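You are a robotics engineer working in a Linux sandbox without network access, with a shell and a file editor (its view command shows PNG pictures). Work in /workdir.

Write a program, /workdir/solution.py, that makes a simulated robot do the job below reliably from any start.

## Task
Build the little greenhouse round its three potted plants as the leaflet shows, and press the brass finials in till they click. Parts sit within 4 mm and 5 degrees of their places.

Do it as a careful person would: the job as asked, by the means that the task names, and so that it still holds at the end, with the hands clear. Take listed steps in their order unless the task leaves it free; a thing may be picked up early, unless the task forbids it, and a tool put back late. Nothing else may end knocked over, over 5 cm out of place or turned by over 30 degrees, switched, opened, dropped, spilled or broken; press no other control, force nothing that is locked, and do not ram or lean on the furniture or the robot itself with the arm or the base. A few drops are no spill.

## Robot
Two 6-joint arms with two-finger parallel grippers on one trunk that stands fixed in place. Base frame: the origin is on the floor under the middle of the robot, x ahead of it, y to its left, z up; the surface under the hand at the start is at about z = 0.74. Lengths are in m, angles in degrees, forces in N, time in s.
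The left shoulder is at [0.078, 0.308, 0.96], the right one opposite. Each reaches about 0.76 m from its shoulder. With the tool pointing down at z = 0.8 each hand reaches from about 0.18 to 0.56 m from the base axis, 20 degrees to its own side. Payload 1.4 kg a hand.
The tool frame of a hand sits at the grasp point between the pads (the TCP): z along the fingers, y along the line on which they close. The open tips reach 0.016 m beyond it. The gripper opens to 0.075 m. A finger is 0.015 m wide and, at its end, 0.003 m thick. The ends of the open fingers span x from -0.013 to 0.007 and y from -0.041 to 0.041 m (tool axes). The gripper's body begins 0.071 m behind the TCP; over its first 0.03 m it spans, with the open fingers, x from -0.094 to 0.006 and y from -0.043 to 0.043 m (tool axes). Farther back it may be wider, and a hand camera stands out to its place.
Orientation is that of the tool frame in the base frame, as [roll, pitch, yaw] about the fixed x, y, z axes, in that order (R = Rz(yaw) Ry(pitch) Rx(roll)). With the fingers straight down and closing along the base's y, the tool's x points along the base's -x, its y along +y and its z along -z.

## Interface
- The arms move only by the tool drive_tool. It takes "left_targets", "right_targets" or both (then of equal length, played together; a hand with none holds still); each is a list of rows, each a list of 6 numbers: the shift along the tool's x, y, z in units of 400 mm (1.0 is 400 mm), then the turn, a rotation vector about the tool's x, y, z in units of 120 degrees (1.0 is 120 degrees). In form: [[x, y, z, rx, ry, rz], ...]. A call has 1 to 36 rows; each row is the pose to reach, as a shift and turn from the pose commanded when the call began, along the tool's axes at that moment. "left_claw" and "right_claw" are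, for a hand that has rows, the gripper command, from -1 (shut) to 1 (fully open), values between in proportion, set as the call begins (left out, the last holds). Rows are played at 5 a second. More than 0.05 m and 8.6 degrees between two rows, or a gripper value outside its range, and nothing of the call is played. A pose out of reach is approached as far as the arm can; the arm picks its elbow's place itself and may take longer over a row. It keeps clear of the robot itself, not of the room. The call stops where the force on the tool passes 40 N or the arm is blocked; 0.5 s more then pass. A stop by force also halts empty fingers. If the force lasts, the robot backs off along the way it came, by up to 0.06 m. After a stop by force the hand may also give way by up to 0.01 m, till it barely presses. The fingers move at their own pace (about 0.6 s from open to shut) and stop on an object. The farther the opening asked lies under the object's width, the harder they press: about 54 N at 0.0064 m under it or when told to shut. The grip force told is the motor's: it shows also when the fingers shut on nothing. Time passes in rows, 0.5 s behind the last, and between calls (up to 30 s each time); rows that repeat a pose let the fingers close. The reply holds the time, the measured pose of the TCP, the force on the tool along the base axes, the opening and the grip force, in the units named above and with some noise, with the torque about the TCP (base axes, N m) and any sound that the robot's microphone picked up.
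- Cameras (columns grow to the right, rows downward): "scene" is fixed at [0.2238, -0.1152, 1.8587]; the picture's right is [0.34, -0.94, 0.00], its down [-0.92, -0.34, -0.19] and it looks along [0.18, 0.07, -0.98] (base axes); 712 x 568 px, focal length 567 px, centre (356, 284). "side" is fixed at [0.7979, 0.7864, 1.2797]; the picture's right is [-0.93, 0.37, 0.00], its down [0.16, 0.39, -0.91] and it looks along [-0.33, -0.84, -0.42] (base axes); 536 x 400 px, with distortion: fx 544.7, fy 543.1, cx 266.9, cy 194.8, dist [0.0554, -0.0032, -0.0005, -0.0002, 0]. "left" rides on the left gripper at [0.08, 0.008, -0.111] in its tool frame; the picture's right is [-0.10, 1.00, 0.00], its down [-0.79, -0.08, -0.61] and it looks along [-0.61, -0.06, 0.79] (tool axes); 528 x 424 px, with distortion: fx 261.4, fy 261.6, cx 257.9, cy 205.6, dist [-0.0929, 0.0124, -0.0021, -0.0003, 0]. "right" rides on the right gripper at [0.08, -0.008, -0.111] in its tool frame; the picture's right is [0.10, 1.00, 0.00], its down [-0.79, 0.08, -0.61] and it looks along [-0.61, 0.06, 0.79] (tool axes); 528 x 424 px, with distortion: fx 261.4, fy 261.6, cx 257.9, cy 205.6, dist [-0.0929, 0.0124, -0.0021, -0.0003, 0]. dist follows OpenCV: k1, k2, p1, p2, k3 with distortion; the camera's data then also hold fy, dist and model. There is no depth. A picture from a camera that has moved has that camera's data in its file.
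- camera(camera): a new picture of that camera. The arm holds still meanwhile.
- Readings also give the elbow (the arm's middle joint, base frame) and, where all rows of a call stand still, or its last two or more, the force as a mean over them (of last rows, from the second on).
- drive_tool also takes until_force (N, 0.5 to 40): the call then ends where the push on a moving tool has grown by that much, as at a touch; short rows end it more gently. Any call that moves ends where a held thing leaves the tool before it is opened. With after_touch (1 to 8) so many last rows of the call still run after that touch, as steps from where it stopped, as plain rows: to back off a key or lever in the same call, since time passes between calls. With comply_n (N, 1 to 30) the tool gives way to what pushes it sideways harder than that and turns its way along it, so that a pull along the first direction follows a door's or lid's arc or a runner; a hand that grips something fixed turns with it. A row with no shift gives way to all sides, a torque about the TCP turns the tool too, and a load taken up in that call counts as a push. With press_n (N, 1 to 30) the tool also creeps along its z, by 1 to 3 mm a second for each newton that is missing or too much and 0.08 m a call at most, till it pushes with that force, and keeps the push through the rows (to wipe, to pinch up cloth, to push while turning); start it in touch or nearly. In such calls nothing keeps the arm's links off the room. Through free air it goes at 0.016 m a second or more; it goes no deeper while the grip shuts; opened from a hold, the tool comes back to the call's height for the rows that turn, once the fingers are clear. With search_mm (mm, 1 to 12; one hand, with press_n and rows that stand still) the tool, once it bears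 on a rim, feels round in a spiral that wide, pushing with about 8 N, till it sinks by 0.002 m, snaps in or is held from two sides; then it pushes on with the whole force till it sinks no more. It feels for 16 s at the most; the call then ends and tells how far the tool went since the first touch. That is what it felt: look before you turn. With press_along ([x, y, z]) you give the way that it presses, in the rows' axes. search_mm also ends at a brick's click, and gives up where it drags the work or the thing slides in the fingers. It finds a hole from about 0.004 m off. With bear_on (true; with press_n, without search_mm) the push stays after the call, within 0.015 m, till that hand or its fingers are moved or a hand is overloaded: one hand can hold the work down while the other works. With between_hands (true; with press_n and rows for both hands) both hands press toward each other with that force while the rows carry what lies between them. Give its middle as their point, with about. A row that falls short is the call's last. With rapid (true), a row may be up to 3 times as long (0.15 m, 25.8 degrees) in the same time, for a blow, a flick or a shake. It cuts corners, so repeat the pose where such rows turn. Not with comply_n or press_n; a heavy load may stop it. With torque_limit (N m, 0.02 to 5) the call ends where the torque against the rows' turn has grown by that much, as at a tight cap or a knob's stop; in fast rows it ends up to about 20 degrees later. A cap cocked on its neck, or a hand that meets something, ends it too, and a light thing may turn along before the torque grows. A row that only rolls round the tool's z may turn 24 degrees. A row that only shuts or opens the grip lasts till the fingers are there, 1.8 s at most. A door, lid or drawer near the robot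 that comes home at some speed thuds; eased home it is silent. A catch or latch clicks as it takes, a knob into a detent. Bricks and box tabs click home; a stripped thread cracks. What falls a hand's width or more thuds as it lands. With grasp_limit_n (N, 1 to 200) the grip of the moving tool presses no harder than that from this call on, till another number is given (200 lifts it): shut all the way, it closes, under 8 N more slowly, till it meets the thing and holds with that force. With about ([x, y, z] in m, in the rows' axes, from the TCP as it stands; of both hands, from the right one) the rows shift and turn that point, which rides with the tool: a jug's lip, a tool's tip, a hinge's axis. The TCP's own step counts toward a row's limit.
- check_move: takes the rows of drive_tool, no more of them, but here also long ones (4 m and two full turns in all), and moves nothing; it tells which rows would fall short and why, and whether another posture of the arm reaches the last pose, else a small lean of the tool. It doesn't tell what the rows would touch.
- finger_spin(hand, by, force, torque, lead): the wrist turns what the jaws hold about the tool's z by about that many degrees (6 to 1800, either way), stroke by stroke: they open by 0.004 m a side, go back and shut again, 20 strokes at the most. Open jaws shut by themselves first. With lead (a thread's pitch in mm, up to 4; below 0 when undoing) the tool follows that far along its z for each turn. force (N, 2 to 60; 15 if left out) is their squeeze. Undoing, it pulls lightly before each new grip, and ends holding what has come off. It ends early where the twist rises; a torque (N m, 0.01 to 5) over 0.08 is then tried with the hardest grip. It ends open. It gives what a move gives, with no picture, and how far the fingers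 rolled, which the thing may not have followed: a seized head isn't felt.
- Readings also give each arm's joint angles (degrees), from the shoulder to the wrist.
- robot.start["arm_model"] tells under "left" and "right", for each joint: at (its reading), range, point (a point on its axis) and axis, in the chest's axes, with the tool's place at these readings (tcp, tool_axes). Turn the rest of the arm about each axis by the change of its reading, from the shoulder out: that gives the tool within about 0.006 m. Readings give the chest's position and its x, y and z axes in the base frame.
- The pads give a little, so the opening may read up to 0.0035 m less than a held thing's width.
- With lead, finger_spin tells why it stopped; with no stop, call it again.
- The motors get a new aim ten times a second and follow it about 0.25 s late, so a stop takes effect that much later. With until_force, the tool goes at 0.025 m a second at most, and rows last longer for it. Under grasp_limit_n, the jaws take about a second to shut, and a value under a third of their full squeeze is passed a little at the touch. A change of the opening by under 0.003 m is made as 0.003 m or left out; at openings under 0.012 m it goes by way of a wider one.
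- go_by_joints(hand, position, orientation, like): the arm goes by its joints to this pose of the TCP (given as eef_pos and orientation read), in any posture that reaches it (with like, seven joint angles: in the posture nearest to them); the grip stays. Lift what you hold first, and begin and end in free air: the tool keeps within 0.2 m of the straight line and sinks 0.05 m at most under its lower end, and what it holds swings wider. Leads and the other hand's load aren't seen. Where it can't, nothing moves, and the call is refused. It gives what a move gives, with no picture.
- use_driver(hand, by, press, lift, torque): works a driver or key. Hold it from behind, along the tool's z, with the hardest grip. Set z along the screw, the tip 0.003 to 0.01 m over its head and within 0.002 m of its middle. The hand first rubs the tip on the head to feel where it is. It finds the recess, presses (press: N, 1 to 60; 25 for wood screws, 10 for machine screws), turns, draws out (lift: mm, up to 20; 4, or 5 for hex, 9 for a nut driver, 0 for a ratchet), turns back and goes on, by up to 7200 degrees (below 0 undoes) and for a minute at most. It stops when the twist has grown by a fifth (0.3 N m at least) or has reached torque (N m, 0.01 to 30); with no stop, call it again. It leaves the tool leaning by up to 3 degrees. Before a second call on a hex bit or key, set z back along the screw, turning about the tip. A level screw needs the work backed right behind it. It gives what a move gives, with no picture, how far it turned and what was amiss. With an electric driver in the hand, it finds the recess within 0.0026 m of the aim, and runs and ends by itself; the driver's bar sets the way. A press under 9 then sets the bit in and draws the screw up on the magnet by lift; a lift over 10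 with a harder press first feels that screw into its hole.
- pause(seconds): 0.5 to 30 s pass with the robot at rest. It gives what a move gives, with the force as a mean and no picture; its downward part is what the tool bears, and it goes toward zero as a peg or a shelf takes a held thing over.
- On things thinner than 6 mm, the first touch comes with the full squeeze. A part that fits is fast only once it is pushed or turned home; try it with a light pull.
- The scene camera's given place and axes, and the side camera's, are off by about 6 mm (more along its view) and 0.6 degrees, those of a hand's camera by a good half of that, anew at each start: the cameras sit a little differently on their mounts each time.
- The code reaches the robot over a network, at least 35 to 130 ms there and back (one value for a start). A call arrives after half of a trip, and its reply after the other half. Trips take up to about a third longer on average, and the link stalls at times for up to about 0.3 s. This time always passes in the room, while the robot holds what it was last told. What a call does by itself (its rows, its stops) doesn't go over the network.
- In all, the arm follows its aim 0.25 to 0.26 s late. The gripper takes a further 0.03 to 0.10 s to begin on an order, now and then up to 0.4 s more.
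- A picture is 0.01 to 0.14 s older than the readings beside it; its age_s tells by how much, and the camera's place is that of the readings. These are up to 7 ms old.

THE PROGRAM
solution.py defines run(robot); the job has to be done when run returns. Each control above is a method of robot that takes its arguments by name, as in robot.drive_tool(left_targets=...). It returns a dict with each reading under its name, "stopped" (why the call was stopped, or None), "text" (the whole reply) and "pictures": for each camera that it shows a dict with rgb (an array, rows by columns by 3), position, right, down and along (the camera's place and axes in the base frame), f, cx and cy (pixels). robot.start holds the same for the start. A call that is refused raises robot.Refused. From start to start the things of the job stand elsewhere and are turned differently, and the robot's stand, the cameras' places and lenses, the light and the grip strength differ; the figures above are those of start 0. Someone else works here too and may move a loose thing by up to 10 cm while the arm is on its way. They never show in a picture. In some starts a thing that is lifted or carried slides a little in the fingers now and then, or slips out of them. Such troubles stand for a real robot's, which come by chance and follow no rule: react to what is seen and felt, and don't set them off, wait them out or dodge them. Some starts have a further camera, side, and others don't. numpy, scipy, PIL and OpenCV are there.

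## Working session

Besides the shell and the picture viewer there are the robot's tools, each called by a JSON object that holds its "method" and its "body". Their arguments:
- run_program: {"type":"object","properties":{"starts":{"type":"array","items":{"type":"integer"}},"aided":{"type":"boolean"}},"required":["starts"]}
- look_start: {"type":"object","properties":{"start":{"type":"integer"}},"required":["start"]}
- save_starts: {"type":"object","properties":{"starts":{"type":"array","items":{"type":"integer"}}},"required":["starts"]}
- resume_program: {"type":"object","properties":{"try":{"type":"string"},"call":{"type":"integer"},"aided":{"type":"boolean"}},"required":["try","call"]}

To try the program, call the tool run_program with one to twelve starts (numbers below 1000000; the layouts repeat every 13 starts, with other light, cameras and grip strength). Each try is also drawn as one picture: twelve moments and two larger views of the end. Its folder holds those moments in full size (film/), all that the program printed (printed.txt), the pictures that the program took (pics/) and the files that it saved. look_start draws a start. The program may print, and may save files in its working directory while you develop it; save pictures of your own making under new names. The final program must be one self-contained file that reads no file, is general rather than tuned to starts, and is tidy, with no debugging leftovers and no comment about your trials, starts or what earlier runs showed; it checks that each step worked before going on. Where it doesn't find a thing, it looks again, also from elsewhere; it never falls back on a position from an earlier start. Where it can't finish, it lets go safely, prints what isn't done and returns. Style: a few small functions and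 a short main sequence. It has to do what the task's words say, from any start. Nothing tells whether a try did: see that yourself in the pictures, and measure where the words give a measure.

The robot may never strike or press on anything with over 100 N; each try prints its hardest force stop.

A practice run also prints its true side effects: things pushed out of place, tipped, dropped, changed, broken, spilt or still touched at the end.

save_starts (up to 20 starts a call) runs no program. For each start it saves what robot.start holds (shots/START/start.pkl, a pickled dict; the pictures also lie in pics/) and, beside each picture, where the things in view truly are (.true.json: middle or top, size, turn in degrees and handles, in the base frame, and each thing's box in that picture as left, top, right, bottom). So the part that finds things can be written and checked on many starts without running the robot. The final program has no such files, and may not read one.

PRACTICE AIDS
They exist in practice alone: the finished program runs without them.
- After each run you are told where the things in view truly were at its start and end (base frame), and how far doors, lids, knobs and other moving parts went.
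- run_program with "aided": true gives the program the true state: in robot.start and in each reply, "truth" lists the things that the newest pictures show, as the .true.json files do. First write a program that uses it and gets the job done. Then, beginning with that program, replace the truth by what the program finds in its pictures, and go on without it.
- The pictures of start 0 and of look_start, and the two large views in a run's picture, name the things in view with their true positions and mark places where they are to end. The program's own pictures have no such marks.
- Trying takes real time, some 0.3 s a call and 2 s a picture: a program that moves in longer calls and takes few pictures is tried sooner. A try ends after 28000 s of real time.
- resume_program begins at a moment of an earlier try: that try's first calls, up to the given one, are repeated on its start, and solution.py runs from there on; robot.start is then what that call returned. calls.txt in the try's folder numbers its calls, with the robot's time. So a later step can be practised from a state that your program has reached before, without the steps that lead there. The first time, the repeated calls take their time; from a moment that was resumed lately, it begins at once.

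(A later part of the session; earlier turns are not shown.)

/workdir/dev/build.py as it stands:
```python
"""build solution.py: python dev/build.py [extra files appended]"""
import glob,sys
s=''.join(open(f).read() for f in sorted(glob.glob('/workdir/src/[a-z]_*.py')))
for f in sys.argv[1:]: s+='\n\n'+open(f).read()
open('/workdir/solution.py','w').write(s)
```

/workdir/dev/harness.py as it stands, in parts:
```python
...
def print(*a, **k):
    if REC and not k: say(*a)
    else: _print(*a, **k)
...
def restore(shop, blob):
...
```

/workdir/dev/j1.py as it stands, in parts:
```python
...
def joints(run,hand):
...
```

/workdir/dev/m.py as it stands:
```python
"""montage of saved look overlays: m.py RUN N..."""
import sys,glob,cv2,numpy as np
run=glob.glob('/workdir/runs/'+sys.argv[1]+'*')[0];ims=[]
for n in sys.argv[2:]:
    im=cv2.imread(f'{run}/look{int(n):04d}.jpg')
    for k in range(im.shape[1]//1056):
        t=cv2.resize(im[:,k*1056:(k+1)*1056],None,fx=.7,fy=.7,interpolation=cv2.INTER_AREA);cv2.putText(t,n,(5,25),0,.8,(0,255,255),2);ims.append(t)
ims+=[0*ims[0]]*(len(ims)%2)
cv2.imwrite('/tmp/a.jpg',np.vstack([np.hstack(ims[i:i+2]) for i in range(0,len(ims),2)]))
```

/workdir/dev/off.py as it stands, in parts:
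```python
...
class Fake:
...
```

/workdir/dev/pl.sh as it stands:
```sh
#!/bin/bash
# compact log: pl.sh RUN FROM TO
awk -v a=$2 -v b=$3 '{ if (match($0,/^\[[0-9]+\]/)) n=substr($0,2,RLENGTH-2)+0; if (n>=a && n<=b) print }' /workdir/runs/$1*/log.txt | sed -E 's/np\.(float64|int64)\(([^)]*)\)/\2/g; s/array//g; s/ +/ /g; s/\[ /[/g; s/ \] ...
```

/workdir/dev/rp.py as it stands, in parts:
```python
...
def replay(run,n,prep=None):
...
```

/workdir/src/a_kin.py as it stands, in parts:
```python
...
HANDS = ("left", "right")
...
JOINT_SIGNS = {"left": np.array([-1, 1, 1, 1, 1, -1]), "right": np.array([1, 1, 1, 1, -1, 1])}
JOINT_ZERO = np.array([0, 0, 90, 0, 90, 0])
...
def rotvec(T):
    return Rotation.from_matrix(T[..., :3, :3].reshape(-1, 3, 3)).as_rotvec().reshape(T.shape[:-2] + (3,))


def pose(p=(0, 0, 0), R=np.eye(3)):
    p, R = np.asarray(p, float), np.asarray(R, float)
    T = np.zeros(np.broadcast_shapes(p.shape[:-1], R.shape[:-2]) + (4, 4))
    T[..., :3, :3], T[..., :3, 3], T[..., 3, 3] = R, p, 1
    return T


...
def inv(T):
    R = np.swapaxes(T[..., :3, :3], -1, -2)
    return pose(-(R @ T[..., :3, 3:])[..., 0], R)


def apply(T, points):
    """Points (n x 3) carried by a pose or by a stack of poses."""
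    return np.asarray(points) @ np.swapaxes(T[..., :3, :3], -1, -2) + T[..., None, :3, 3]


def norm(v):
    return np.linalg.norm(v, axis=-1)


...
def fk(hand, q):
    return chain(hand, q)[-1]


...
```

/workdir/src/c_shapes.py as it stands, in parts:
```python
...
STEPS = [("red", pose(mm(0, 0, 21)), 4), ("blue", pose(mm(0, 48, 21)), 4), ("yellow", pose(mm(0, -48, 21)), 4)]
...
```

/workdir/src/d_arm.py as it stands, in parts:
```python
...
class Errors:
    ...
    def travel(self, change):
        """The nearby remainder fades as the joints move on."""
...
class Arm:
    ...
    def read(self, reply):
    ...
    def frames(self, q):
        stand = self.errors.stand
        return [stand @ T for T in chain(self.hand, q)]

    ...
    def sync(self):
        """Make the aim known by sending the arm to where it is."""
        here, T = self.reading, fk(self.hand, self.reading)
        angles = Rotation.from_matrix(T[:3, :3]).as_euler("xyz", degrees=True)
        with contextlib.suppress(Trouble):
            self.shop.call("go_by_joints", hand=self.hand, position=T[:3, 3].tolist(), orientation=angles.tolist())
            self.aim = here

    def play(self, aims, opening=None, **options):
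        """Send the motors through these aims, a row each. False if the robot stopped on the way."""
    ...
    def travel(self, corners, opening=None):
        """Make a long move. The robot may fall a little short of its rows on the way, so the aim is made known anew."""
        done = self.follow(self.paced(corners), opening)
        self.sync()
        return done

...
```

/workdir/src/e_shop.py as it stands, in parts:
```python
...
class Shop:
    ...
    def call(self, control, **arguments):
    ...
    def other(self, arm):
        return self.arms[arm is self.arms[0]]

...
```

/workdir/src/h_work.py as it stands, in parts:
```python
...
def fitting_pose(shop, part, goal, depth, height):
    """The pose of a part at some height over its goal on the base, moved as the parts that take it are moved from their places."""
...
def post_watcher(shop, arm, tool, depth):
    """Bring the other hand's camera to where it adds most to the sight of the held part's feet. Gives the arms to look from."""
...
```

```bash
cd /workdir; bash dev/pl.sh 026_start3 80 293 | grep -v "look\|stock"
```

```text
[82] take ('blue', 'left', 'at', ([-235.3, -78. , -8.9]), 'tilt', 22.0, 'skew', 0, ([-2.6, -0.7, 39.5]))
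[92] settle True 1 [-0.3 -0.1 0.9] [-0.5 1.2 -0.2] n 0.6 bend 86
[94] set_in_place ('left', 'opening', 40.3, 'tilt', 24.0, 'drop', 0.0)
[95] Trying again: no clear way for the left arm.
[95] set_in_place ('left', 'opening', 40.3, 'tilt', 24.0, 'drop', 0.0)
[99] blur [0.75, 1.12, 1.58] 0.6s
[105] settle True 2 [-0.7 0.1 0.7] [0 0.3 0.3] n 0.8 bend 37
[108] dip 10.5 [-2.3 0.5 -9.4] F [-3.5 0.7 1.4]
[108] sink True 0 [[-0.3, 0.3, -1.1]] F [-3.5 0.7 1.4]
[113] Trying again: the blue does not go in.
[113] set_down ('left', ([395.2, 147.3, 749.]))
[122] sink True 1 [[-0.7, 1.6, -0.3]] F [0.8 -0.6 4.1]
[129] take ('blue', 'left', 'at', ([-170.8, 112.6, 0]), 'tilt', 23.0, 'skew', 0, ([2.7, 0 , 39.5]))
[137] settle True 0 [-0.4 0.1 0.9] [0.1 0 -0.1] n 0.7 bend 103
[139] set_in_place ('left', 'opening', 40.3, 'tilt', 23.0, 'drop', 0.0)
[141] blur [0.5, 0.6, 0.69] 0.6s
[152] settle True 7 [0.6 0.3 -0.7] [-0.5 -0.7 0.4] n 0.8 bend 31
[155] dip 12.0 [-1.9 0.6 -12.1] F [-1.6 1. 2.1]
[155] sink True 0 [[1.2, -0.1, 0.1]] F [-1.6 1. 2.1]
[163] DONE blue [0.1 -0.6 0.1 0.1 0.6 -0.1]
[163] === 2 yellow t=286 real=159
[168] take ('yellow', 'right', 'at', ([-154.7, -69.8, 0.3]), 'tilt', 30.0, 'skew', 0, ([-3.4, -0.9, 39.1]))
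[178] settle True 2 [-0.1 0 0.1] [-0.2 0 0.5] n 0.3 bend 100
[180] set_in_place ('right', 'opening', 40.3, 'tilt', 30.0, 'drop', 0.0)
[182] blur [0.5, 0.61, 0.7] 0.6s
[192] settle True 6 [0.2 0.5 2.9] [-0.2 -0.7 -0.2] n 1.0 bend 39
[195] dip 8.8 [-1.3 -0.8 -8.9] F [-3.2 -1.9 0.5]
[195] sink True 0 [[0.4, -1.0, 0.2]] F [-3.2 -1.9 0.5]
[200] sink True 2 [[0.1, 1.0, 1.2]] F [2.3 1.6 7.8]
[208] DONE yellow [0.4 -0.8 0.3 0.1 0 0.1]
[208] === 3 post t=356 real=204
[213] take ('post', 'left', 'at', ([-80.2, 365.1, 1.2]), 'tilt', 53.0, 'skew', 0, ([-2.4, 0 , 76.8]))
[222] settle True 1 [-0.5 -0.7 -1.2] [-0.4 0.2 -0.4] n 0.7 bend 121
[224] set_in_place ('left', 'opening', 17.3, 'tilt', 53.0, 'drop', 0.0)
[226] blur [0.55, 0.88, 1.43] 0.5s
[233] settle True 3 [0.1 0.2 0] [0.8 0.3 0.6] n 0.8 bend 40
[236] dip 10.4 [-1. 0.9 -7.9] F [-3.4 2.3 0.8]
[237] dip 4.5 [0.1 0.1 -0.2] F [-2.1 0.1 0.7]
[240] push 4.5 [-2. -0.3 -15.1 0.1 0.8 -0.3] F [3.1 -1.1 6.1] op 17.3
[241] sink True 4 [[0.4, 1.0, 0.2]] F [4.3 -3.8 2.1]
[249] DONE post [0.5 0.1 -0.4 -0.1 0.1 0.3]
[249] === 4 post t=422 real=250
[254] take ('post', 'left', 'at', ([-20.2, 365. , 1.]), 'tilt', 30.0, 'skew', 0, ([0 , -1.5, 77.6]))
[264] settle True 0 [-0.1 0.4 -0.6] [0.1 0 -0.1] n 0.4 bend 52
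[266] set_in_place ('left', 'opening', 17.3, 'tilt', 30.0, 'drop', 0.0)
[268] blur [0.66, 0.87, 1.39] 0.5s
[275] settle True 3 [-0.2 0.4 0.2] [-0.7 -0.8 0.2] n 0.8 bend 23
[278] dip 11.2 [-1. 1.4 -9.9] F [-2.5 2.1 0.9]
[280] sink True 2 [[-0.1, -0.5, -0.1]] F [-0.4 0.1 1.7]
[288] DONE post [-0.1 0 0.3 -0.1 -0.1 -0.1]
[293] END 5 t=504 real=302
```

```bash
cd /workdir; bash dev/pl.sh 026_start3 92 114; python dev/m.py 026_start3 $(ls runs/026_start3/look01[01]*.jpg | sed 's/.*look0*//; s/.jpg//' | sed -n '2,3p'); cat > dev/w1.py <<'EOF'
exec(open('/workdir/dev/rp.py').read().split("if __name__=='__main__':\n    run=")[0])
blob=pickle.load(open('/workdir/runs/026_start4/look0075.pkl','rb'))[0]
shop=Shop(Fake(4));restore(shop,blob)
arm=shop.arms[1];other=shop.arms[0];part=arm.held;goal=STEPS[0][1]@part.kind.turns;goal=min(goal,key=lambda g:norm(rotvec(inv(shop.base.pose@g)@part.pose)))
print(np.degrees(other.q),other.body.pose[:3,3],np.degrees(arm.q))
tool=lambda h:fitting_pose(shop,part,goal,.004,h)@inv(part.local)
shop.go=lambda a,q,o=None:print('go',np.degrees(q),a.frames(q)[-1][:3,3])
b0=shop.blur
def blur(*a):
    b=b0(*a);print(len(b),np.sort(b)*1000);return b
shop.blur=blur
for i in range(3):post_watcher(shop,arm,tool,.004)
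EOF
python dev/w1.py
```

```text
[92] settle True 1 [-0.3 -0.1 0.9] [-0.5 1.2 -0.2] n 0.6 bend 86
[94] set_in_place ('left', 'opening', 40.3, 'tilt', 24.0, 'drop', 0.0)
[95] Trying again: no clear way for the left arm.
[95] set_in_place ('left', 'opening', 40.3, 'tilt', 24.0, 'drop', 0.0)
[99] blur [0.75, 1.12, 1.58] 0.6s
[103] look l [5. -3.1 3.3] r [3.8 -1. -0.5] blue 0.85 [-0.6 -2.3 2.2 0.7 0.1 0]
[105] settle True 2 [-0.7 0.1 0.7] [0 0.3 0.3] n 0.8 bend 37
[107] look l [0.2 -0.5 0.4] r [-0.2 0 -0.2] blue 0.82 [0 -0.2 -0.2 -0.3 0 0.1]
[108] dip 10.5 [-2.3 0.5 -9.4] F [-3.5 0.7 1.4]
[108] sink True 0 [[-0.3, 0.3, -1.1]] F [-3.5 0.7 1.4]
[111] look l [0.3 -0.2 1.4] r [-0.1 0.1 -0.1] blue 0.84 [-0.1 -0.2 -0.3 -0.2 0.1 0]
[113] Trying again: the blue does not go in.
[113] set_down ('left', ([395.2, 147.3, 749.]))
[-13.8  28.5 -20.6  78.1  -0.3  85.8] [0.5 0.2 1. ] [ 42.8  42.9  -9.4  56.1 -14.  -91.9]
3 [0.7 0.7 1.1]
go [-37.1  -5.7  63.  -23.2  -8.8  45.6] [0.4 0.1 0.9]
1 [1.1]
1 [1.1]
```

View /tmp/a.jpg

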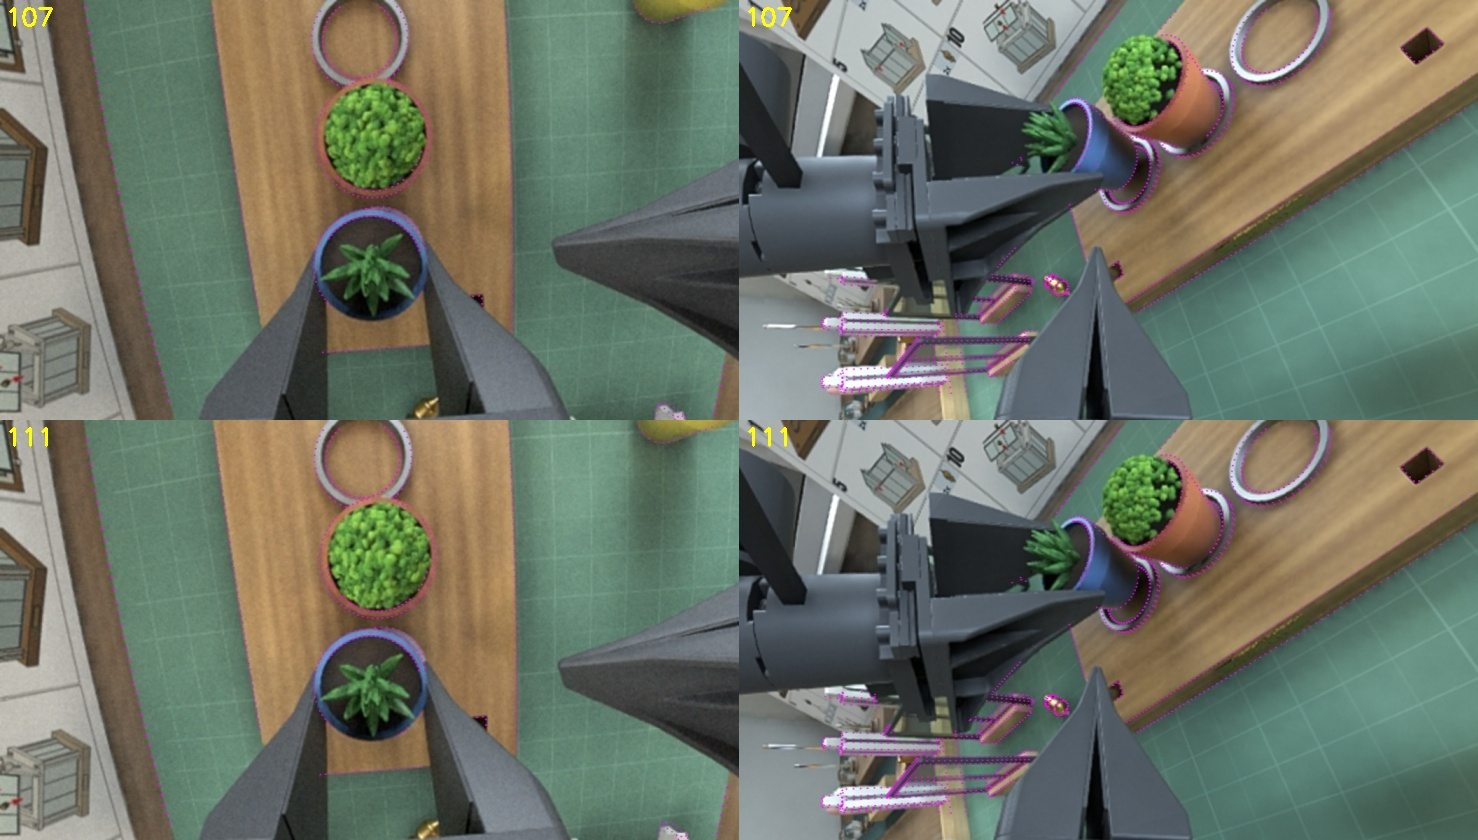

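```bash
cd /workdir; python - <<'EOF'
import pickle,numpy as np
np.set_printoptions(precision=4,suppress=True,linewidth=200)
L=pickle.load(open('/workdir/runs/026_start3/log.pkl','rb'))
for n,name,k,r in L:
    if 104<=n<=113: print(n,name,len(k.get('left_targets',[])),r['time'],r['left_eef_pos'],r['left_joint angles'],r['left_force'])
EOF
cat > dev/w2.py <<'EOF'
exec(open('/workdir/dev/rp.py').read().split("if __name__=='__main__':\n    run=")[0])
for n in (107,111):
    shop,views,part=replay('/workdir/runs/026_start3',n)
    print(apply(inv(shop.base.pose)@part.pose,part.kind.feet)*1000, np.degrees(shop.arms[0].lag))
EOF
python dev/w2.py
```

```text
104 drive_tool 2 190.7 [0.5657, 0.0896, 0.8238] [11.1, 63.8, 0.0, 51.0, 58.6, 65.1, 101.5] [0.0, 0.7, 1.0]
105 drive_tool 2 191.7 [0.5633, 0.0875, 0.8197] [11.2, 64.3, 0.0, 51.1, 58.5, 64.6, 100.9] [-3.7, 1.1, 0.6]
108 drive_tool 5 194.5 [0.5608, 0.0873, 0.8104] [11.3, 65.4, 0.0, 51.1, 58.4, 64.6, 100.9] [-3.5, 0.7, 1.4]
109 drive_tool 2 195.5 [0.565, 0.0872, 0.8183] [11.2, 65.3, 0.0, 49.6, 59.2, 64.6, 100.9] [-5.5, 1.3, -0.1]
112 drive_tool 3 197.9 [0.5596, 0.0906, 0.8236] [10.9, 63.8, 0.0, 51.2, 60.1, 64.4, 101.2] [4.5, -0.4, -2.0]
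113 drive_tool 2 198.8 [0.5594, 0.0907, 0.8237] [10.9, 63.8, 0.0, 51.2, 60.2, 64.4, 101.2] [4.1, -1.1, -1.2]
107 blue 0.82 [(np.float64(0.95), 135), (np.float64(0.61), 85)] [-0.  -0.2 -0.2 -0.3  0.   0.1] 1.1s
[[ 3.3 47.  31.5]] [[0.5 1.6 0.9 0.6 1.3 0.9]
 [0.6 2.  1.4 0.8 1.5 1. ]]
111 blue 0.84 [(np.float64(0.98), 139), (np.float64(0.58), 82)] [-0.1 -0.2 -0.3 -0.2  0.1 -0. ] 1.0s
[[ 4.8 46.7 29.8]] [[0.5 1.6 0.9 0.6 1.3 0.9]
 [0.6 2.  1.4 0.8 1.5 1. ]]
```

```bash
cd /workdir; cat dev/j1.py | head -20; python dev/j1.py 026_start3 left 94 113
```

```text
exec(open('/workdir/dev/off.py').read())
def joints(run,hand):
    L=pickle.load(open(f'runs/{run}/log.pkl','rb'));T=None;out=[]
    import glob
    st=sorted(glob.glob(f'runs/{run}/step*.pkl'))
    if st and L[0][0]>5: T=fk(hand,pickle.load(open(st[0],'rb'))['arms'][HANDS.index(hand)][5])
    for n,name,k,r in L:
        q=np.radians(np.delete(r[hand+'_joint angles'],2)-JOINT_ZERO)*JOINT_SIGNS[hand]
        J=jacobian(hand,q)[:3];q=q+J.T@np.linalg.solve(J@J.T+.012*np.eye(3),r[hand+'_eef_pos']-fk(hand,q)[:3,3])
        rows=None
        if name=='go_by_joints' and k['hand']==hand: T=pose(k['position'],Rotation.from_euler('xyz',k['orientation'],degrees=True).as_matrix())
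        if hand+'_targets' in k:
            TT=T@nudge(np.array(k[hand+'_targets'])*np.repeat([.4,np.radians(120)],3));T=TT[-1];rows=np.degrees(ik(hand,TT))
        if T is not None: out.append((n,rows,np.degrees(ik(hand,T)),np.degrees(q),r))
    return out
if __name__=='__main__' and len(sys.argv)>3:
    O=joints(sys.argv[1],sys.argv[2])
    for a,b in zip(O,O[1:]):
        if int(sys.argv[3])<=b[0]<=int(sys.argv[4]): print(b[0],0 if b[1] is None else len(b[1]),'daim',b[2]-a[2],'dq',b[3]-a[3],'slack',b[2]-b[3])
94 7 daim [ 0.67 -6.45 -2.79  6.94 -1.1   0.95] dq [ 0.17 -4.32 -2.06  6.54 -0.    0.09] slack [ 0.03 -2.19 -0.97  1.06  0.16  0.01]
95 7 daim [-0.01 -3.28 -2.56  6.23  0.    0.04] dq [ 0.1  -3.4  -2.51  6.5  -0.1   0.1 ] slack [-0.09 -2.07 -1.02  0.79  0.26 -0.04]
96 6 daim [ 0.02 -3.   -3.51  6.72 -0.03  0.07] dq [ 0.07 -3.07 -3.64  7.06  0.02  0.11] slack [-0.14 -2.   -0.89  0.46  0.21 -0.08]
97 35 daim [  56.99   -6.35    8.52   22.29  -30.19 -112.88] dq [  56.6    -6.59    8.04   21.52  -28.49 -111.1 ] slack [ 0.25 -1.76 -0.4   1.23 -1.49 -1.86]
98 34 daim [ -1.67  39.15 -49.36 -14.48 -17.11 -86.99] dq [ -0.95  35.97 -48.2  -13.88 -17.13 -89.6 ] slack [-0.47  1.42 -1.56  0.62 -1.47  0.75]
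99 0 daim [ 0.47 -1.42  1.56 -0.62  1.47 -0.75] dq [ 0.04  0.01 -0.13  0.06  0.11 -0.01] slack [-0.04 -0.01  0.13 -0.06 -0.11  0.01]
100 0 daim [0. 0. 0. 0. 0. 0.] dq [ 0.01 -0.01  0.08 -0.02  0.   -0.  ] slack [-0.04 -0.    0.05 -0.04 -0.11  0.01]
101 0 daim [0. 0. 0. 0. 0. 0.] dq [0. 0. 0. 0. 0. 0.] slack [-0.04 -0.    0.05 -0.04 -0.11  0.01]
104 2 daim [ 1.01  2.98 -0.26 -1.99 -2.16  1.37] dq [ 0.59  1.22  0.07 -1.43 -0.7   0.41] slack [ 0.38  1.76 -0.28 -0.6  -1.57  0.97]
105 2 daim [-0.55  0.31  0.02  0.59 -0.39  0.44] dq [-0.14  0.52  0.08 -0.13 -0.5   0.59] slack [-0.03  1.54 -0.34  0.12 -1.46  0.81]
108 5 daim [-0.    1.19  0.02 -0.12  1.47 -0.89] dq [-0.07  1.05 -0.02 -0.09 -0.    0.  ] slack [ 0.04  1.68 -0.3   0.09  0.01 -0.08]
109 2 daim [-0.   -1.93 -0.01 -0.09 -0.    0.  ] dq [ 0.08 -0.13 -1.49  0.83 -0.01  0.01] slack [-0.04 -0.13  1.18 -0.83  0.02 -0.09]
112 3 daim [ 0.65 -4.23  2.1   1.51 -1.67 -1.34] dq [ 0.29 -1.46  1.61  0.89 -0.19 -0.3 ] slack [ 0.32 -2.9   1.66 -0.21 -1.46 -1.12]
113 2 daim [0. 0. 0. 0. 0. 0.] dq [ 0.01 -0.01 -0.01  0.09  0.   -0.  ] slack [ 0.32 -2.89  1.67 -0.3  -1.46 -1.12]
```

```bash
cd /workdir; cat > dev/j3.py <<'EOF'
import sys
runs=sys.argv[1:];sys.argv=sys.argv[:1]
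exec(open('/workdir/dev/j1.py').read())
np.set_printoptions(precision=1)
for run in runs:
    tot=0
    for hand in HANDS:
        O=joints(run,hand)
        for a,b in zip(O,O[1:]):
            if b[1] is None or len(b[1])>6: continue
            lo=np.minimum(b[1].min(0),a[2]);hi=np.maximum(b[1].max(0),a[2]);tot+=1
            dq=b[3]-a[3]
            odd=((dq<-.5)&(b[3]<lo-.3))|((dq>.5)&(b[3]>hi+.3))
            if odd[:3].any(): print(run,hand[0],b[0],len(b[1]),'q',b[3].round(),'daim',b[2]-a[2],'dq',dq,'slack',b[2]-b[3],'op',round(b[4][hand+'_opening']*1000),b[4][hand+'_force'])
    print(run,tot)
EOF
python dev/j3.py 026_start3 023_start2 023_start0 023_start3 | sed -E 's/ +/ /g' | cut -c1-210 | head -50
```

```text
026_start3 l 109 2 q [ -11. 65. -40. 59. -25. -101.] daim [-0. -1.9 -0. -0.1 -0. 0. ] dq [ 0.1 -0.1 -1.5 0.8 -0. 0. ] slack [-0. -0.1 1.2 -0.8 0. -0.1] op 40 [-5.5, 1.3, -0.1]
026_start3 l 146 2 q [-22. 65. -49. 59. -20. 52.] daim [-0.6 2.6 -0.7 -3. -0.3 -1.1] dq [-0.3 2.3 -1.2 -0.9 0. -0.5] slack [-0.4 0.1 1. -2.4 -0.2 -0.7] op 40 [-6.5, 3.1, -0.1]
026_start3 l 273 2 q [-40. 64. -54. 56. 18. -35.] daim [-0.7 4. 0. -4.4 2.3 1.5] dq [-0.2 4.2 -2.7 -2. 1. 0.7] slack [-0.5 -0.2 2.4 -2.3 1.2 0.8] op 17 [-1.3, 1.5, 0.3]
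026_start3 98
023_start2 l 289 2 q [-43. 59. -35. 16. -38. 30.] daim [-1.1 2. 1.1 -1.2 1.3 1.6] dq [-0.3 -0.1 0.9 -0.6 0. 0.9] slack [-0.5 -0.4 -1.1 0.1 -0.1 0.7] op 17 [2.1, -2.2, -0.7]
023_start2 l 368 5 q [ -6. 48. -24. 36. 4. -2.] daim [ 0.6 3.9 3.8 -6.2 1.4 1.3] dq [ 0.3 1.8 4.5 -6.6 0.2 0.7] slack [ 0.3 2.2 -0.8 0.3 1.1 0.6] op 36 [-1.7, 0.1, 1.2]
023_start2 l 408 3 q [ -3. 61. -36. 55. -74. 80.] daim [-1. 4.5 0.4 -0.4 1.5 -0.1] dq [-0.4 0.2 2. -1.9 0.1 -1.1] slack [-0.3 1.8 -0.3 0. 0.2 -0.1] op 21 [-0.4, 0.4, 1.1]
023_start2 l 412 2 q [ -3. 62. -34. 50. -74. 81.] daim [ 0.6 -4.7 0.2 -0.7 -0.1 -2.1] dq [ 0.3 -1.5 0.8 -2.3 -0. -1.1] slack [ 0.3 -1.5 -0.5 0.9 -1.5 0.1] op 21 [6.3, 1.7, -1.2]
023_start2 l 414 3 q [ -3. 63. -32. 48. -74. 81.] daim [-0.9 5.2 1. -1.8 0.1 1.7] dq [-0.5 1.6 1.7 -2.6 0. 0. ] slack [-0.2 2.1 -1.2 1.8 -1.4 1.8] op 21 [0.2, 0.1, 1.0]
023_start2 l 431 2 q [-27. 63. -61. 33. -58. 32.] daim [ 0.3 -0.4 3.2 -3.4 -0.2 1.6] dq [ 0.1 -0.5 2.7 -2.2 0. 0.6] slack [ 0.1 0.3 -0.1 -1. -0.3 0.9] op 2 [1.9, -1.1, 0.1]
023_start2 l 473 6 q [ -8. 59. -38. 43. -47. 66.] daim [-1.9 4.7 5.1 -7. 2.3 -1.6] dq [-1.3 2.8 5.5 -7.3 1. -1.1] slack [-0.5 1.9 -0.4 0.2 1.2 -0.5] op 30 [-5.3, 0.4, 0.7]
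023_start2 l 550 2 q [-37. 50. -48. 53. -39. 42.] daim [ 0. 4. -0. 2.1 0. 0. ] dq [-0. 0.1 1.4 -0. -0. -0.1] slack [ 0. 1.8 -1.2 0.7 -0.3 0.1] op 2 [-1.1, 0.3, 0.8]
023_start2 l 553 2 q [-37. 50. -47. 51. -39. 42.] daim [ 0. 0.1 0. 0.3 -0. 0.1] dq [-0. -0.1 0.6 -0. 0. -0.1] slack [ 0.1 -0.3 -0.4 1.3 -0.3 0.1] op 2 [3.9, -1.8, 0.5]
023_start2 l 554 2 q [-37. 49. -47. 51. -39. 42.] daim [ 0. -2.5 0.6 -1.3 0. -0.1] dq [-0. -0.7 0.7 -0.2 -0. 0. ] slack [ 0.1 -2.2 -0.5 0.2 -0.3 0.1] op 2 [6.8, -4.5, 1.7]
023_start2 l 555 2 q [-37. 49. -46. 50. -39. 42.] daim [ 0. 1.9 0.7 -1.6 -0. 0. ] dq [ 0.1 0.1 0.6 -0.9 -0. -0. ] slack [ 0. -0.3 -0.4 -0.5 -0.3 0.1] op 2 [-0.5, 1.2, -0.9]
023_start2 l 562 5 q [-37. 50. -45. 50. -39. 42.] daim [-0. 5.3 0.1 -0.1 -0. -0. ] dq [-0. 0.7 1.4 0. -0. 0. ] slack [ 0. 2.2 -1.2 0.2 -0.3 0.1] op 2 [-0.8, 0.8, 0.8]
023_start2 l 564 2 q [-37. 48. -41. 47. -39. 42.] daim [-0. -2.8 -0.1 -1.1 0. -0. ] dq [ 0.1 -1.3 1.1 -1.5 -0. -0. ] slack [-0.1 -1.8 -1.1 -0.4 -0.3 0.1] op 2 [4.9, -2.4, -0.2]
023_start2 l 565 2 q [-37. 48. -40. 46. -39. 42.] daim [ 0. 1.5 1.1 -0.6 -0. -0. ] dq [ 0.1 0. 0.9 -0.7 -0. 0.1] slack [-0.1 -0.2 -0.9 -0.4 -0.3 0. ] op 2 [2.0, -2.4, 0.4]
023_start2 l 681 2 q [-43. 44. -36. 48. 30. -31.] daim [ 0.5 1.5 1. -1. -1.1 1.7] dq [ 0.2 0. 2. -1.5 -0. 0.2] slack [ 0. -0.1 -0.9 -0.8 -0.2 1. ] op 2 [1.6, -1.8, -0.2]
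023_start2 l 682 2 q [-43. 42. -36. 47. 30. -31.] daim [-0. -2.4 0.3 -0.7 -0. 0.2] dq [ 0. -1.7 0.5 -1. -0. 0.6] slack [-0. -0.8 -1.2 -0.5 -0.2 0.6] op 2 [3.1, -3.7, 1.1]
023_start2 l 1110 2 q [-18. 71. -57. 69. -69. -95.] daim [ 0.5 0.8 2.4 -5.9 -4. 3.4] dq [ 0.2 -0.7 3.4 -5.1 -2.2 2.7] slack [ 0.2 1.5 -1. -0.7 -1.9 0.8] op 12 [-1.6, -0.1, 0.8]
023_start2 l 1111 2 q [-18. 71. -59. 72. -70. -95.] daim [-0.2 -3. 0.9 2.6 -0.6 -1.9] dq [-0. 0.4 -1.6 2.9 -0.7 0. ] slack [ 0.1 -1.9 1.4 -1. -1.7 -1.1] op 12 [-1.6, 0.6, -0.8]
023_start2 l 1112 2 q [-18. 71. -60. 71. -70. -95.] daim [ 0. -0. -0.1 -3.4 -0.1 -0. ] dq [-0. 0.1 -1.1 -1.1 -0.1 -0.1] slack [ 0.1 -2. 2.4 -3.2 -1.7 -1. ] op 12 [-1.9, 0.8, -1.0]
023_start2 l 1113 2 q [-18. 71. -57. 69. -70. -95.] daim [ 0. -0.2 0.3 1.8 1.5 -0. ] dq [ 0. -0.4 3.1 -1.3 0. -0.6] slack [ 0. -1.7 -0.5 -0.1 -0.3 -0.4] op 12 [-2.6, 0.7, -2.4]
023_start2 l 1118 5 q [-18. 73. -58. 69. -73. -95.] daim [ 0. 3.7 -0. -1.9 0.1 0.1] dq [ 0.1 2.4 -1.1 -0.9 -2.5 0. ] slack [ 0.1 1.9 1. -0.5 2.2 -0. ] op 12 [-5.1, 0.5, 4.5]
023_start2 l 1125 5 q [-18. 69. -47. 60. -73. -98.] daim [-0. 1.2 1.9 -0.9 1.2 -0. ] dq [ 0.1 1.3 -1.2 1. -1.4 0.5] slack [-0. 5. 3.1 0.8 10.8 -0.4] op 12 [-2.0, 1.3, 12.1]
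023_start2 l 1129 6 q [-16. 77. -66. 79. -75. -90.] daim [ 2.9 8.1 -18.1 21. -1.9 9.5] dq [ 2.5 8.4 -19.8 22. -0.5 9. ] slack [ 0.3 0.5 1.2 -0.6 -1.6 0.6] op 24 [-3.2, -0.6, 0.8]
023_start2 r 71 2 q [ 22. 57. -35. 65. 15. -70.] daim [ 0.2 -0.2 6. -6.7 0. 0.1] dq [ 0.1 -0.5 5.3 -5.2 0. 0. ] slack [ 0.1 0.4 0.5 -1.4 -0. 0.1] op 40 [1.3, 0.9, 0.3]
023_start2 r 161 3 q [ 47. 62. -38. 16. 38. -27.] daim [-1. 0.2 2. -0.4 0.2 -1.5] dq [-0.3 0.1 1.5 -1.3 0.1 -0.1] slack [-0.4 2.4 -0.4 -0.5 0.9 -0.6] op 36 [-0.3, 0.3, 1.2]
023_start2 r 612 2 q [ 34. 72. -59. 42. 43. -45.] daim [ 1.7 1.9 -1.5 -0.8 -2.1 0.4] dq [ 0.6 2.7 -4.9 0.6 -0.2 0.2] slack [ 0.5 0.8 1.8 -2. -0.9 0.9] op 21 [-1.2, -1.1, 0.8]
023_start2 r 613 2 q [ 34. 73. -60. 43. 43. -45.] daim [-0.7 1. -2. 3.7 2.3 -0.9] dq [-0.2 0.8 -1. 1.2 0.1 0.1] slack [-0. 1.1 0.8 0.5 1.3 -0.1] op 21 [-3.7, -1.1, 0.9]
023_start2 r 615 2 q [ 34. 72. -58. 43. 42. -45.] daim [-0.8 1.1 0.4 -1.2 2.8 0.8] dq [-0.2 -0.3 0.7 -0.4 0.5 -0. ] slack [ 0. 1.9 -1. 0.2 1.1 0.2] op 21 [-1.4, 0.4, 0.4]
023_start2 r 616 2 q [ 34. 71. -57. 43. 41. -44.] daim [ 1. -1.6 0.7 -0.3 -3.8 1.7] dq [ 0.6 -0.5 1. -0.6 -1.7 0.9] slack [ 0.5 0.8 -1.3 0.5 -1. 1. ] op 21 [2.5, 0.8, -0.2]
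023_start2 r 781 2 q [ 14. 46. -39. 71. -2. 11.] daim [ 0.1 -0. -0. -2.1 0. -0. ] dq [ 0.1 0.2 -0.8 0.3 -0. -0. ] slack [ 0.5 -0.8 0.6 -1.6 0.1 -0.1] op 6 [-2.6, -0.7, -1.9]
023_start2 r 899 3 q [ 5. 47. -34. 76. 31. 91.] daim [ 0.6 -4.2 -1.2 3.2 0. 1.6] dq [ 0.1 -0. -1.7 1.5 -0.4 0.5] slack [ 0.5 -2.5 0.4 0.5 -0.7 0.5] op 11 [1.4, -1.1, -1.1]
023_start2 r 925 2 q [ 4. 47. -31. 75. 33. 91.] daim [-1.2 3. 0.9 -0.3 0.9 0.9] dq [-0.3 0. 0.7 -0.1 0. 0.1] slack [-0.5 1.4 -0.9 1.2 0.3 -0.1] op 11 [0.8, -0.2, 0.8]
023_start2 r 927 2 q [ 4. 47. -30. 73. 33. 91.] daim [ 0.7 -0.1 0.4 1.9 -0. -0. ] dq [ 0.2 -0. 0.6 -0. 0. 0. ] slack [-0. -0.3 -0.8 1.8 0.3 -0.1] op 11 [2.9, -0.9, 1.0]
023_start2 r 1209 2 q [-12. 33. 76. -77. 14. -10.] daim [-1. -3.7 0.3 7.7 -0.4 0.4] dq [-0.3 -2.5 -0.2 4.2 -0.1 0.1] slack [-0.4 0.3 0.3 4.7 -0.1 0. ] op 30 [-0.7, 0.5, 0.1]
023_start2 r 1218 2 q [-12. 33. 76. -77. 15. -11.] daim [-1.5 -1.8 -0.9 2. 0.9 0. ] dq [-0.5 -1.3 -0.4 2. 0. 0. ] slack [-0.4 0.3 0.7 5.7 -0.4 0.2] op 30 [1.4, 1.5, 1.1]
023_start2 r 1240 2 q [-11. 31. 76. -75. 14. -10.] daim [ 1.4 -4.5 0.2 8. 0.6 -0.8] dq [ 0.4 -3.1 -0.1 5. 0.2 -0.1] slack [ 0.6 0.5 0.3 3.8 -0.3 0.2] op 30 [-0.1, -0.4, -0.3]
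023_start2 638
023_start0 l 255 2 q [-38. 70. -60. 37. 29. -27.] daim [ 1.1 3.4 -0.2 -2.3 -0.1 -1.8] dq [ 0.6 2.5 0.6 -0.9 0. -0.8] slack [ 0.4 0.8 -0.5 -1.4 -0. -1. ] op 17 [-4.6, 4.1, 0.2]
023_start0 l 256 2 q [-38. 70. -61. 38. 28. -28.] daim [-0.6 -3.4 0.6 1.3 -1.4 -0.5] dq [-0.1 -0.1 -1. 0.4 -0.8 -1. ] slack [-0. -2.4 1. -0.5 -0.7 -0.5] op 17 [2.2, -2.1, -1.6]
023_start0 l 258 2 q [-38. 70. -61. 38. 28. -27.] daim [-0.9 -0.1 0.8 -3.4 1.5 0.3] dq [-0.3 0.6 -1.7 -0.4 0.6 0.5] slack [-0.7 -1.2 1.7 -1.7 1.1 0.6] op 17 [3.0, -1.9, 0.7]
023_start0 l 261 2 q [-38. 69. -59. 38. 28. -27.] daim [ 0. 1.7 0.2 3. 0.1 -0. ] dq [-0. 0. 0.8 1. 0.4 -0. ] slack [-0. -0.6 -0.8 0.7 0.9 -0. ] op 17 [-2.7, 2.0, -1.3]
023_start0 146
023_start3 23
```

```bash
cd /workdir; cat > dev/e8.py <<'EOF'
np.set_printoptions(precision=1, suppress=True, linewidth=200)
def run(robot):
    shop=Shop(robot);arm=shop.arms[0]
    for a in shop.arms: a.sync()
    for q3 in (-40,-55):
        q0=np.radians([-11,55,q3,59,-25,-60])
        arm.travel(np.array([arm.q,q0]))
        for j,amp in ((1,2.5),(3,3.0)):
            for n in (1,3,8):
                arm.sync();out=[]
                for s in (1,-1,-1,1,1,-1,-1,1):
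                    r=arm.reading;d=np.radians(s*amp)*np.eye(6)[j]
                    arm.play(np.vstack([np.linspace(arm.aim,arm.aim+d,n+1)[1:],arm.aim+d]))
                    out.append(np.degrees(arm.reading-r)[1:4])
                out=np.array(out)
                print(q3,'joint',j+1,'rows',n,'dq2',out[:,0],'dq3',out[:,1],'dq4',out[:,2])
EOF
python dev/build.py dev/e8.py
```

```text
(no output)
```

{"method": "run_program", "body": {"starts": [3]}}

```text
start 3: the program ran to its end; ended at 173 s after 114 calls; force stops 0; side effects: none; picture: runs/027_start3/film.png
truly, at the start (base frame, m): small aloe pot middle [0.325, -0.042, 0.769], turned 122.0 degrees; small moss pot middle [0.35, 0.262, 0.778], turned -89.0 degrees; small houseleek pot middle [0.405, -0.034, 0.778], turned 113.0 degrees; corner post middle [0.66, 0.4, 0.816], turned -90.0 degrees; corner post middle [0.6, 0.4, 0.816], turned -90.0 degrees; corner post middle [0.54, 0.4, 0.816], turned -90.0 degrees; corner post middle [0.48, 0.4, 0.816], turned -90.0 degrees; wide pane middle [0.67, 0.26, 0.798], turned -90.0 degrees; narrow pane middle [0.566, 0.26, 0.798], turned -90.0 degrees; wide pane middle [0.618, 0.26, 0.798], turned -90.0 degrees; narrow pane middle [0.514, 0.26, 0.798], turned -90.0 degrees; eaves frame middle [0.637, -0.274, 0.755], turned 3.0 degrees; ridge bar middle [0.42, -0.321, 0.758], turned -3.0 degrees; gable middle [0.455, 0.26, 0.776], turned -90.0 degrees; roof pane middle [0.495, -0.19, 0.758], turned -90.0 degrees; gable middle [0.395, 0.26, 0.776], turned -90.0 degrees
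truly, at the end (base frame, m): small aloe pot middle [0.325, -0.042, 0.769], turned 122.0 degrees; small moss pot middle [0.35, 0.262, 0.778], turned -89.0 degrees; small houseleek pot middle [0.405, -0.034, 0.778], turned 113.0 degrees; corner post middle [0.66, 0.4, 0.816], turned -90.0 degrees; corner post middle [0.6, 0.4, 0.816], turned -90.0 degrees; corner post middle [0.54, 0.4, 0.816], turned -90.0 degrees; corner post middle [0.48, 0.4, 0.816], turned -90.0 degrees; wide pane middle [0.67, 0.26, 0.798], turned -90.0 degrees; narrow pane middle [0.566, 0.26, 0.798], turned -90.0 degrees; wide pane middle [0.618, 0.26, 0.798], turned -90.0 degrees; narrow pane middle [0.514, 0.26, 0.798], turned -90.0 degrees; eaves frame middle [0.637, -0.274, 0.755], turned 3.0 degrees; ridge bar middle [0.42, -0.321, 0.758], turned -3.0 degrees; gable middle [0.455, 0.26, 0.776], turned -90.0 degrees; roof pane middle [0.495, -0.19, 0.758], turned -90.0 degrees; gable middle [0.395, 0.26, 0.776], turned -90.0 degrees
-40 joint 2 rows 1 dq2 [ 0.6  0.2 -0.9  0.1  1.2 -0.1 -0.8  0.1] dq3 [ 0.1 -0.1 -0.1  0.   0.1 -0.1 -0.1  0.1] dq4 [-0.1  0.2  0.1 -0.1 -0.1  0.1  0.  -0. ]
-40 joint 2 rows 3 dq2 [ 0.9 -0.1 -1.5  0.1  1.7 -0.2 -1.3  0.1] dq3 [ 0.1 -0.2 -0.1  0.1  0.1 -0.  -0.2  0.6] dq4 [-0.1  0.1  0.1 -0.1 -0.1  0.1  0.1 -0.1]
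-40 joint 2 rows 8 dq2 [ 1.5 -0.1 -1.9  0.1  1.2 -0.1 -1.4 -0.2] dq3 [ 0.3 -0.9  0.2  0.5  0.2 -0.1 -0.1  0.2] dq4 [-0.1  0.5  0.1 -0.5 -0.1  0.1  0.2 -0.2]
-40 joint 4 rows 1 dq2 [-0.1  0.  -0.   0.  -0.  -0.  -0.  -0. ] dq3 [ 0.4 -0.  -0.   0.  -0.  -0.2  0.  -0. ] dq4 [ 1.7 -0.9 -3.1  1.9  2.5 -0.7 -3.3  1.5]
-40 joint 4 rows 3 dq2 [ 0.   0.  -0.  -0.   0.   0.  -0.1  0.1] dq3 [ 0.1 -0.   0.   0.3  0.1  0.   0.1 -0.1] dq4 [ 1.6 -1.1 -3.4  1.5  2.9 -1.3 -2.5  0.9]
-40 joint 4 rows 8 dq2 [-0. -0. -0.  0.  0. -0.  0.  0.] dq3 [ 0.1  0.  -0.   0.1 -0.  -0.   0.   0. ] dq4 [ 1.7 -1.3 -2.9  1.4  3.3 -2.  -2.6  1.1]
-55 joint 2 rows 1 dq2 [ 0.2  0.2 -0.3  0.1  0.5  0.1 -1.7  0. ] dq3 [ 1.4  0.1 -2.3  2.6 -1.9  1.2  0.   1.2] dq4 [-0.4 -0.1  0.5 -0.5  0.4 -0.  -0.1 -0.6]
-55 joint 2 rows 3 dq2 [ 1.2 -0.2 -1.  -0.   1.5 -0.1 -1.4  0. ] dq3 [ 0.2 -1.  -0.4  1.8 -0.5  0.1 -0.4  0.1] dq4 [-0.1  0.5  0.2 -0.5  0.   0.1  0.1 -0.1]
-55 joint 2 rows 8 dq2 [ 1.5 -0.1 -1.8  0.   1.1 -0.  -2.2  0. ] dq3 [ 0.3 -1.   1.3  0.1  0.5 -1.5  1.2  0.4] dq4 [-0.2  0.7 -0.3 -0.2 -0.4  0.5  0.1 -0.7]
-55 joint 4 rows 1 dq2 [-0.1  0.1 -0.1  0.1 -0.   0.1 -0.1  0.1] dq3 [ 0.1 -0.1 -0.8 -0.2  0.   0.7  0.6  0.4] dq4 [ 2.7 -1.4 -2.3  0.9  2.5 -1.4 -3.   1. ]
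-55 joint 4 rows 3 dq2 [-0.   0.   0.  -0.1  0.1 -0.  -0.   0. ] dq3 [ 0.4 -0.1  0.4  0.1 -1.1 -0.   0.   0.3] dq4 [ 1.7 -0.7 -3.9  2.3  3.  -1.8 -2.2  0.6]
-55 joint 4 rows 8 dq2 [ 0.  0. -0.  0. -0. -0.  0.  0.] dq3 [ 0.2 -0.7  0.2  1.3 -1.5 -0.2  0.7  1.7] dq4 [ 1.8 -0.9 -2.9  1.   3.8 -1.8 -3.3  0.5]
```

```bash
cd /workdir; cat > dev/e8.py <<'EOF'
np.set_printoptions(precision=1, suppress=True, linewidth=200)
def byj(arm,aim,like):
    T=fk(arm.hand,aim);k={}
    if like: k['like']=np.insert(np.degrees(aim)*JOINT_SIGNS[arm.hand]+JOINT_ZERO,2,0).tolist()
    r=arm.shop.call("go_by_joints",hand=arm.hand,position=T[:3,3].tolist(),orientation=Rotation.from_matrix(T[:3,:3]).as_euler("xyz",degrees=True).tolist(),**k);arm.aim=aim
    return r
def run(robot):
    shop=Shop(robot);arm=shop.arms[0]
    for a in shop.arms: a.sync()
    for q3 in (-40,-55):
        q0=np.radians([-11,55,q3,59,-25,-60])
        arm.travel(np.array([arm.q,q0]))
        for j,amp in ((1,2.5),(3,3.0),(2,2.0)):
            for like in (0,1):
                arm.sync();out=[]
                for s in (1,-1,-1,1,1,-1,-1,1):
                    r=arm.reading;d=np.radians(s*amp)*np.eye(6)[j]
                    rep=byj(arm,arm.aim+d,like)
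                    out.append(np.degrees(arm.reading-r)[1:4])
                out=np.array(out)
                print(q3,'joint',j+1,'like',like,'dq2',out[:,0],'dq3',out[:,1],'dq4',out[:,2],rep['time'])
    print(rep['text'][:300])
EOF
python dev/build.py dev/e8.py
```

```text
(no output)
```

{"method": "run_program", "body": {"starts": [3]}}

```text
start 3: the program ran to its end; ended at 96 s after 114 calls; force stops 0; side effects: none; picture: runs/028_start3/film.png
truly, at the start (base frame, m): small aloe pot middle [0.325, -0.042, 0.769], turned 122.0 degrees; small moss pot middle [0.35, 0.262, 0.778], turned -89.0 degrees; small houseleek pot middle [0.405, -0.034, 0.778], turned 113.0 degrees; corner post middle [0.66, 0.4, 0.816], turned -90.0 degrees; corner post middle [0.6, 0.4, 0.816], turned -90.0 degrees; corner post middle [0.54, 0.4, 0.816], turned -90.0 degrees; corner post middle [0.48, 0.4, 0.816], turned -90.0 degrees; wide pane middle [0.67, 0.26, 0.798], turned -90.0 degrees; narrow pane middle [0.566, 0.26, 0.798], turned -90.0 degrees; wide pane middle [0.618, 0.26, 0.798], turned -90.0 degrees; narrow pane middle [0.514, 0.26, 0.798], turned -90.0 degrees; eaves frame middle [0.637, -0.274, 0.755], turned 3.0 degrees; ridge bar middle [0.42, -0.321, 0.758], turned -3.0 degrees; gable middle [0.455, 0.26, 0.776], turned -90.0 degrees; roof pane middle [0.495, -0.19, 0.758], turned -90.0 degrees; gable middle [0.395, 0.26, 0.776], turned -90.0 degrees
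truly, at the end (base frame, m): small aloe pot middle [0.325, -0.042, 0.769], turned 122.0 degrees; small moss pot middle [0.35, 0.262, 0.778], turned -89.0 degrees; small houseleek pot middle [0.405, -0.034, 0.778], turned 113.0 degrees; corner post middle [0.66, 0.4, 0.816], turned -90.0 degrees; corner post middle [0.6, 0.4, 0.816], turned -90.0 degrees; corner post middle [0.54, 0.4, 0.816], turned -90.0 degrees; corner post middle [0.48, 0.4, 0.816], turned -90.0 degrees; wide pane middle [0.67, 0.26, 0.798], turned -90.0 degrees; narrow pane middle [0.566, 0.26, 0.798], turned -90.0 degrees; wide pane middle [0.618, 0.26, 0.798], turned -90.0 degrees; narrow pane middle [0.514, 0.26, 0.798], turned -90.0 degrees; eaves frame middle [0.637, -0.274, 0.755], turned 3.0 degrees; ridge bar middle [0.42, -0.321, 0.758], turned -3.0 degrees; gable middle [0.455, 0.26, 0.776], turned -90.0 degrees; roof pane middle [0.495, -0.19, 0.758], turned -90.0 degrees; gable middle [0.395, 0.26, 0.776], turned -90.0 degrees
-40 joint 2 like 0 dq2 [ 0.6  0.3 -1.2 -0.3  1.4 -0.  -1.1 -0.4] dq3 [ 0.1 -0.1 -0.1  0.1  0.1 -0.  -0.2  0.2] dq4 [-0.1  0.1  0.1 -0.1 -0.1  0.1  0.1 -0.1] 13.7
-40 joint 2 like 1 dq2 [ 0.7  0.1 -1.1 -0.2  1.6  0.1 -1.  -0.7] dq3 [ 0.1 -0.1 -0.1  0.1  0.3 -0.1 -0.1  0.1] dq4 [-0.1  0.   0.1 -0.  -0.2  0.1  0.1 -0.1] 21.1
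-40 joint 4 like 0 dq2 [ 0.   0.   0.  -0.1  0.  -0.   0.   0. ] dq3 [-0.   0.   0.   0.  -0.   0.1 -0.   0.1] dq4 [ 1.4 -0.5 -2.6  0.3  2.6 -0.1 -2.8 -0.1] 28.2
-40 joint 4 like 1 dq2 [-0.1  0.  -0.   0.   0.  -0.  -0.   0. ] dq3 [ 0.1 -0.  -0.  -0.  -0.   0.   0.1 -0.1] dq4 [ 1.3 -0.5 -3.3  0.9  2.9 -0.9 -2.4  0. ] 35.5
-40 joint 3 like 0 dq2 [ 0.  -0.  -0.1  0.   0.  -0.  -0.1  0.1] dq3 [ 2.2 -1.1 -2.1  0.5  2.  -1.1 -0.8 -0.2] dq4 [-0.3 -0.2 -0.1  0.   0.1 -0.  -0.1  0. ] 42.6
-40 joint 3 like 1 dq2 [ 0.1 -0.1 -0.   0.1  0.1 -0.  -0.   0. ] dq3 [ 1.4 -0.2 -2.3 -0.1  2.6 -0.2 -1.8  0. ] dq4 [ 0.1 -0.1 -0.1  0.   0.1 -0.  -0.  -0. ] 49.8
-55 joint 2 like 0 dq2 [ 1.   0.3 -1.2 -0.3  1.4  0.3 -1.5 -0.5] dq3 [ 0.5 -1.1  0.1  0.4  0.1 -0.1 -0.2  0.1] dq4 [-0.2  0.4  0.1 -0.2 -0.1  0.2  0.1 -0.1] 59.5
-55 joint 2 like 1 dq2 [ 0.8  0.1 -0.9 -0.2  1.  -0.  -0.7 -1.3] dq3 [ 0.1  0.  -0.4  0.2  0.   0.  -0.3  1.1] dq4 [-0.1  0.1  0.1 -0.1 -0.1  0.   0.3 -0.4] 66.9
-55 joint 4 like 0 dq2 [-0.  -0.1  0.   0.  -0.   0.1 -0.   0.1] dq3 [-0.   0.1 -0.2  0.1  0.1 -0.1  0.   0.4] dq4 [ 1.7 -0.2 -3.4  0.2  3.3 -0.4 -3.1  0.2] 74.3
-55 joint 4 like 1 dq2 [ 0.  0. -0.  0. -0.  0.  0.  0.] dq3 [-0.4  0.1  0.  -0.1  0.1 -0.1 -0.2  0. ] dq4 [ 1.4 -0.4 -2.7 -0.   2.9 -0.1 -2.9  0.3] 81.5
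-55 joint 3 like 0 dq2 [ 0.2 -0.2 -0.1  0.2  0.1 -0.2 -0.1  0.2] dq3 [ 2.8 -1.4 -2.3  0.7  1.9 -1.1 -2.3  2.1] dq4 [-0.1 -0.2 -0.1  0.2  0.1 -0.1 -0.1  0.3] 88.7
-55 joint 3 like 1 dq2 [ 0.1 -0.1 -0.1  0.1  0.1 -0.1 -0.1  0. ] dq3 [ 1.6 -0.9 -1.7  0.1  1.7 -0.9 -0.4 -0.2] dq4 [ 0.  -0.1  0.   0.1  0.1 -0.  -0.1  0.1] 95.9
time: 95.9
left_eef_pos: [0.6068, 0.0861, 1.0045]
left_orientation: [-137.2, -0.5, -139.4]
left_force: [-0.2, 1.1, -0.6]
left_torque: [-0.02, -0.02, -0.01]
left_opening: 0.0749
left_grasp_force: 0.0
left_joint angles: [11.0, 52.8, 0.0, 35.6, 55.8, 64.7, 60.1]
left_elbow: [0.2859, 0.2559, 1.1189]
rig
```

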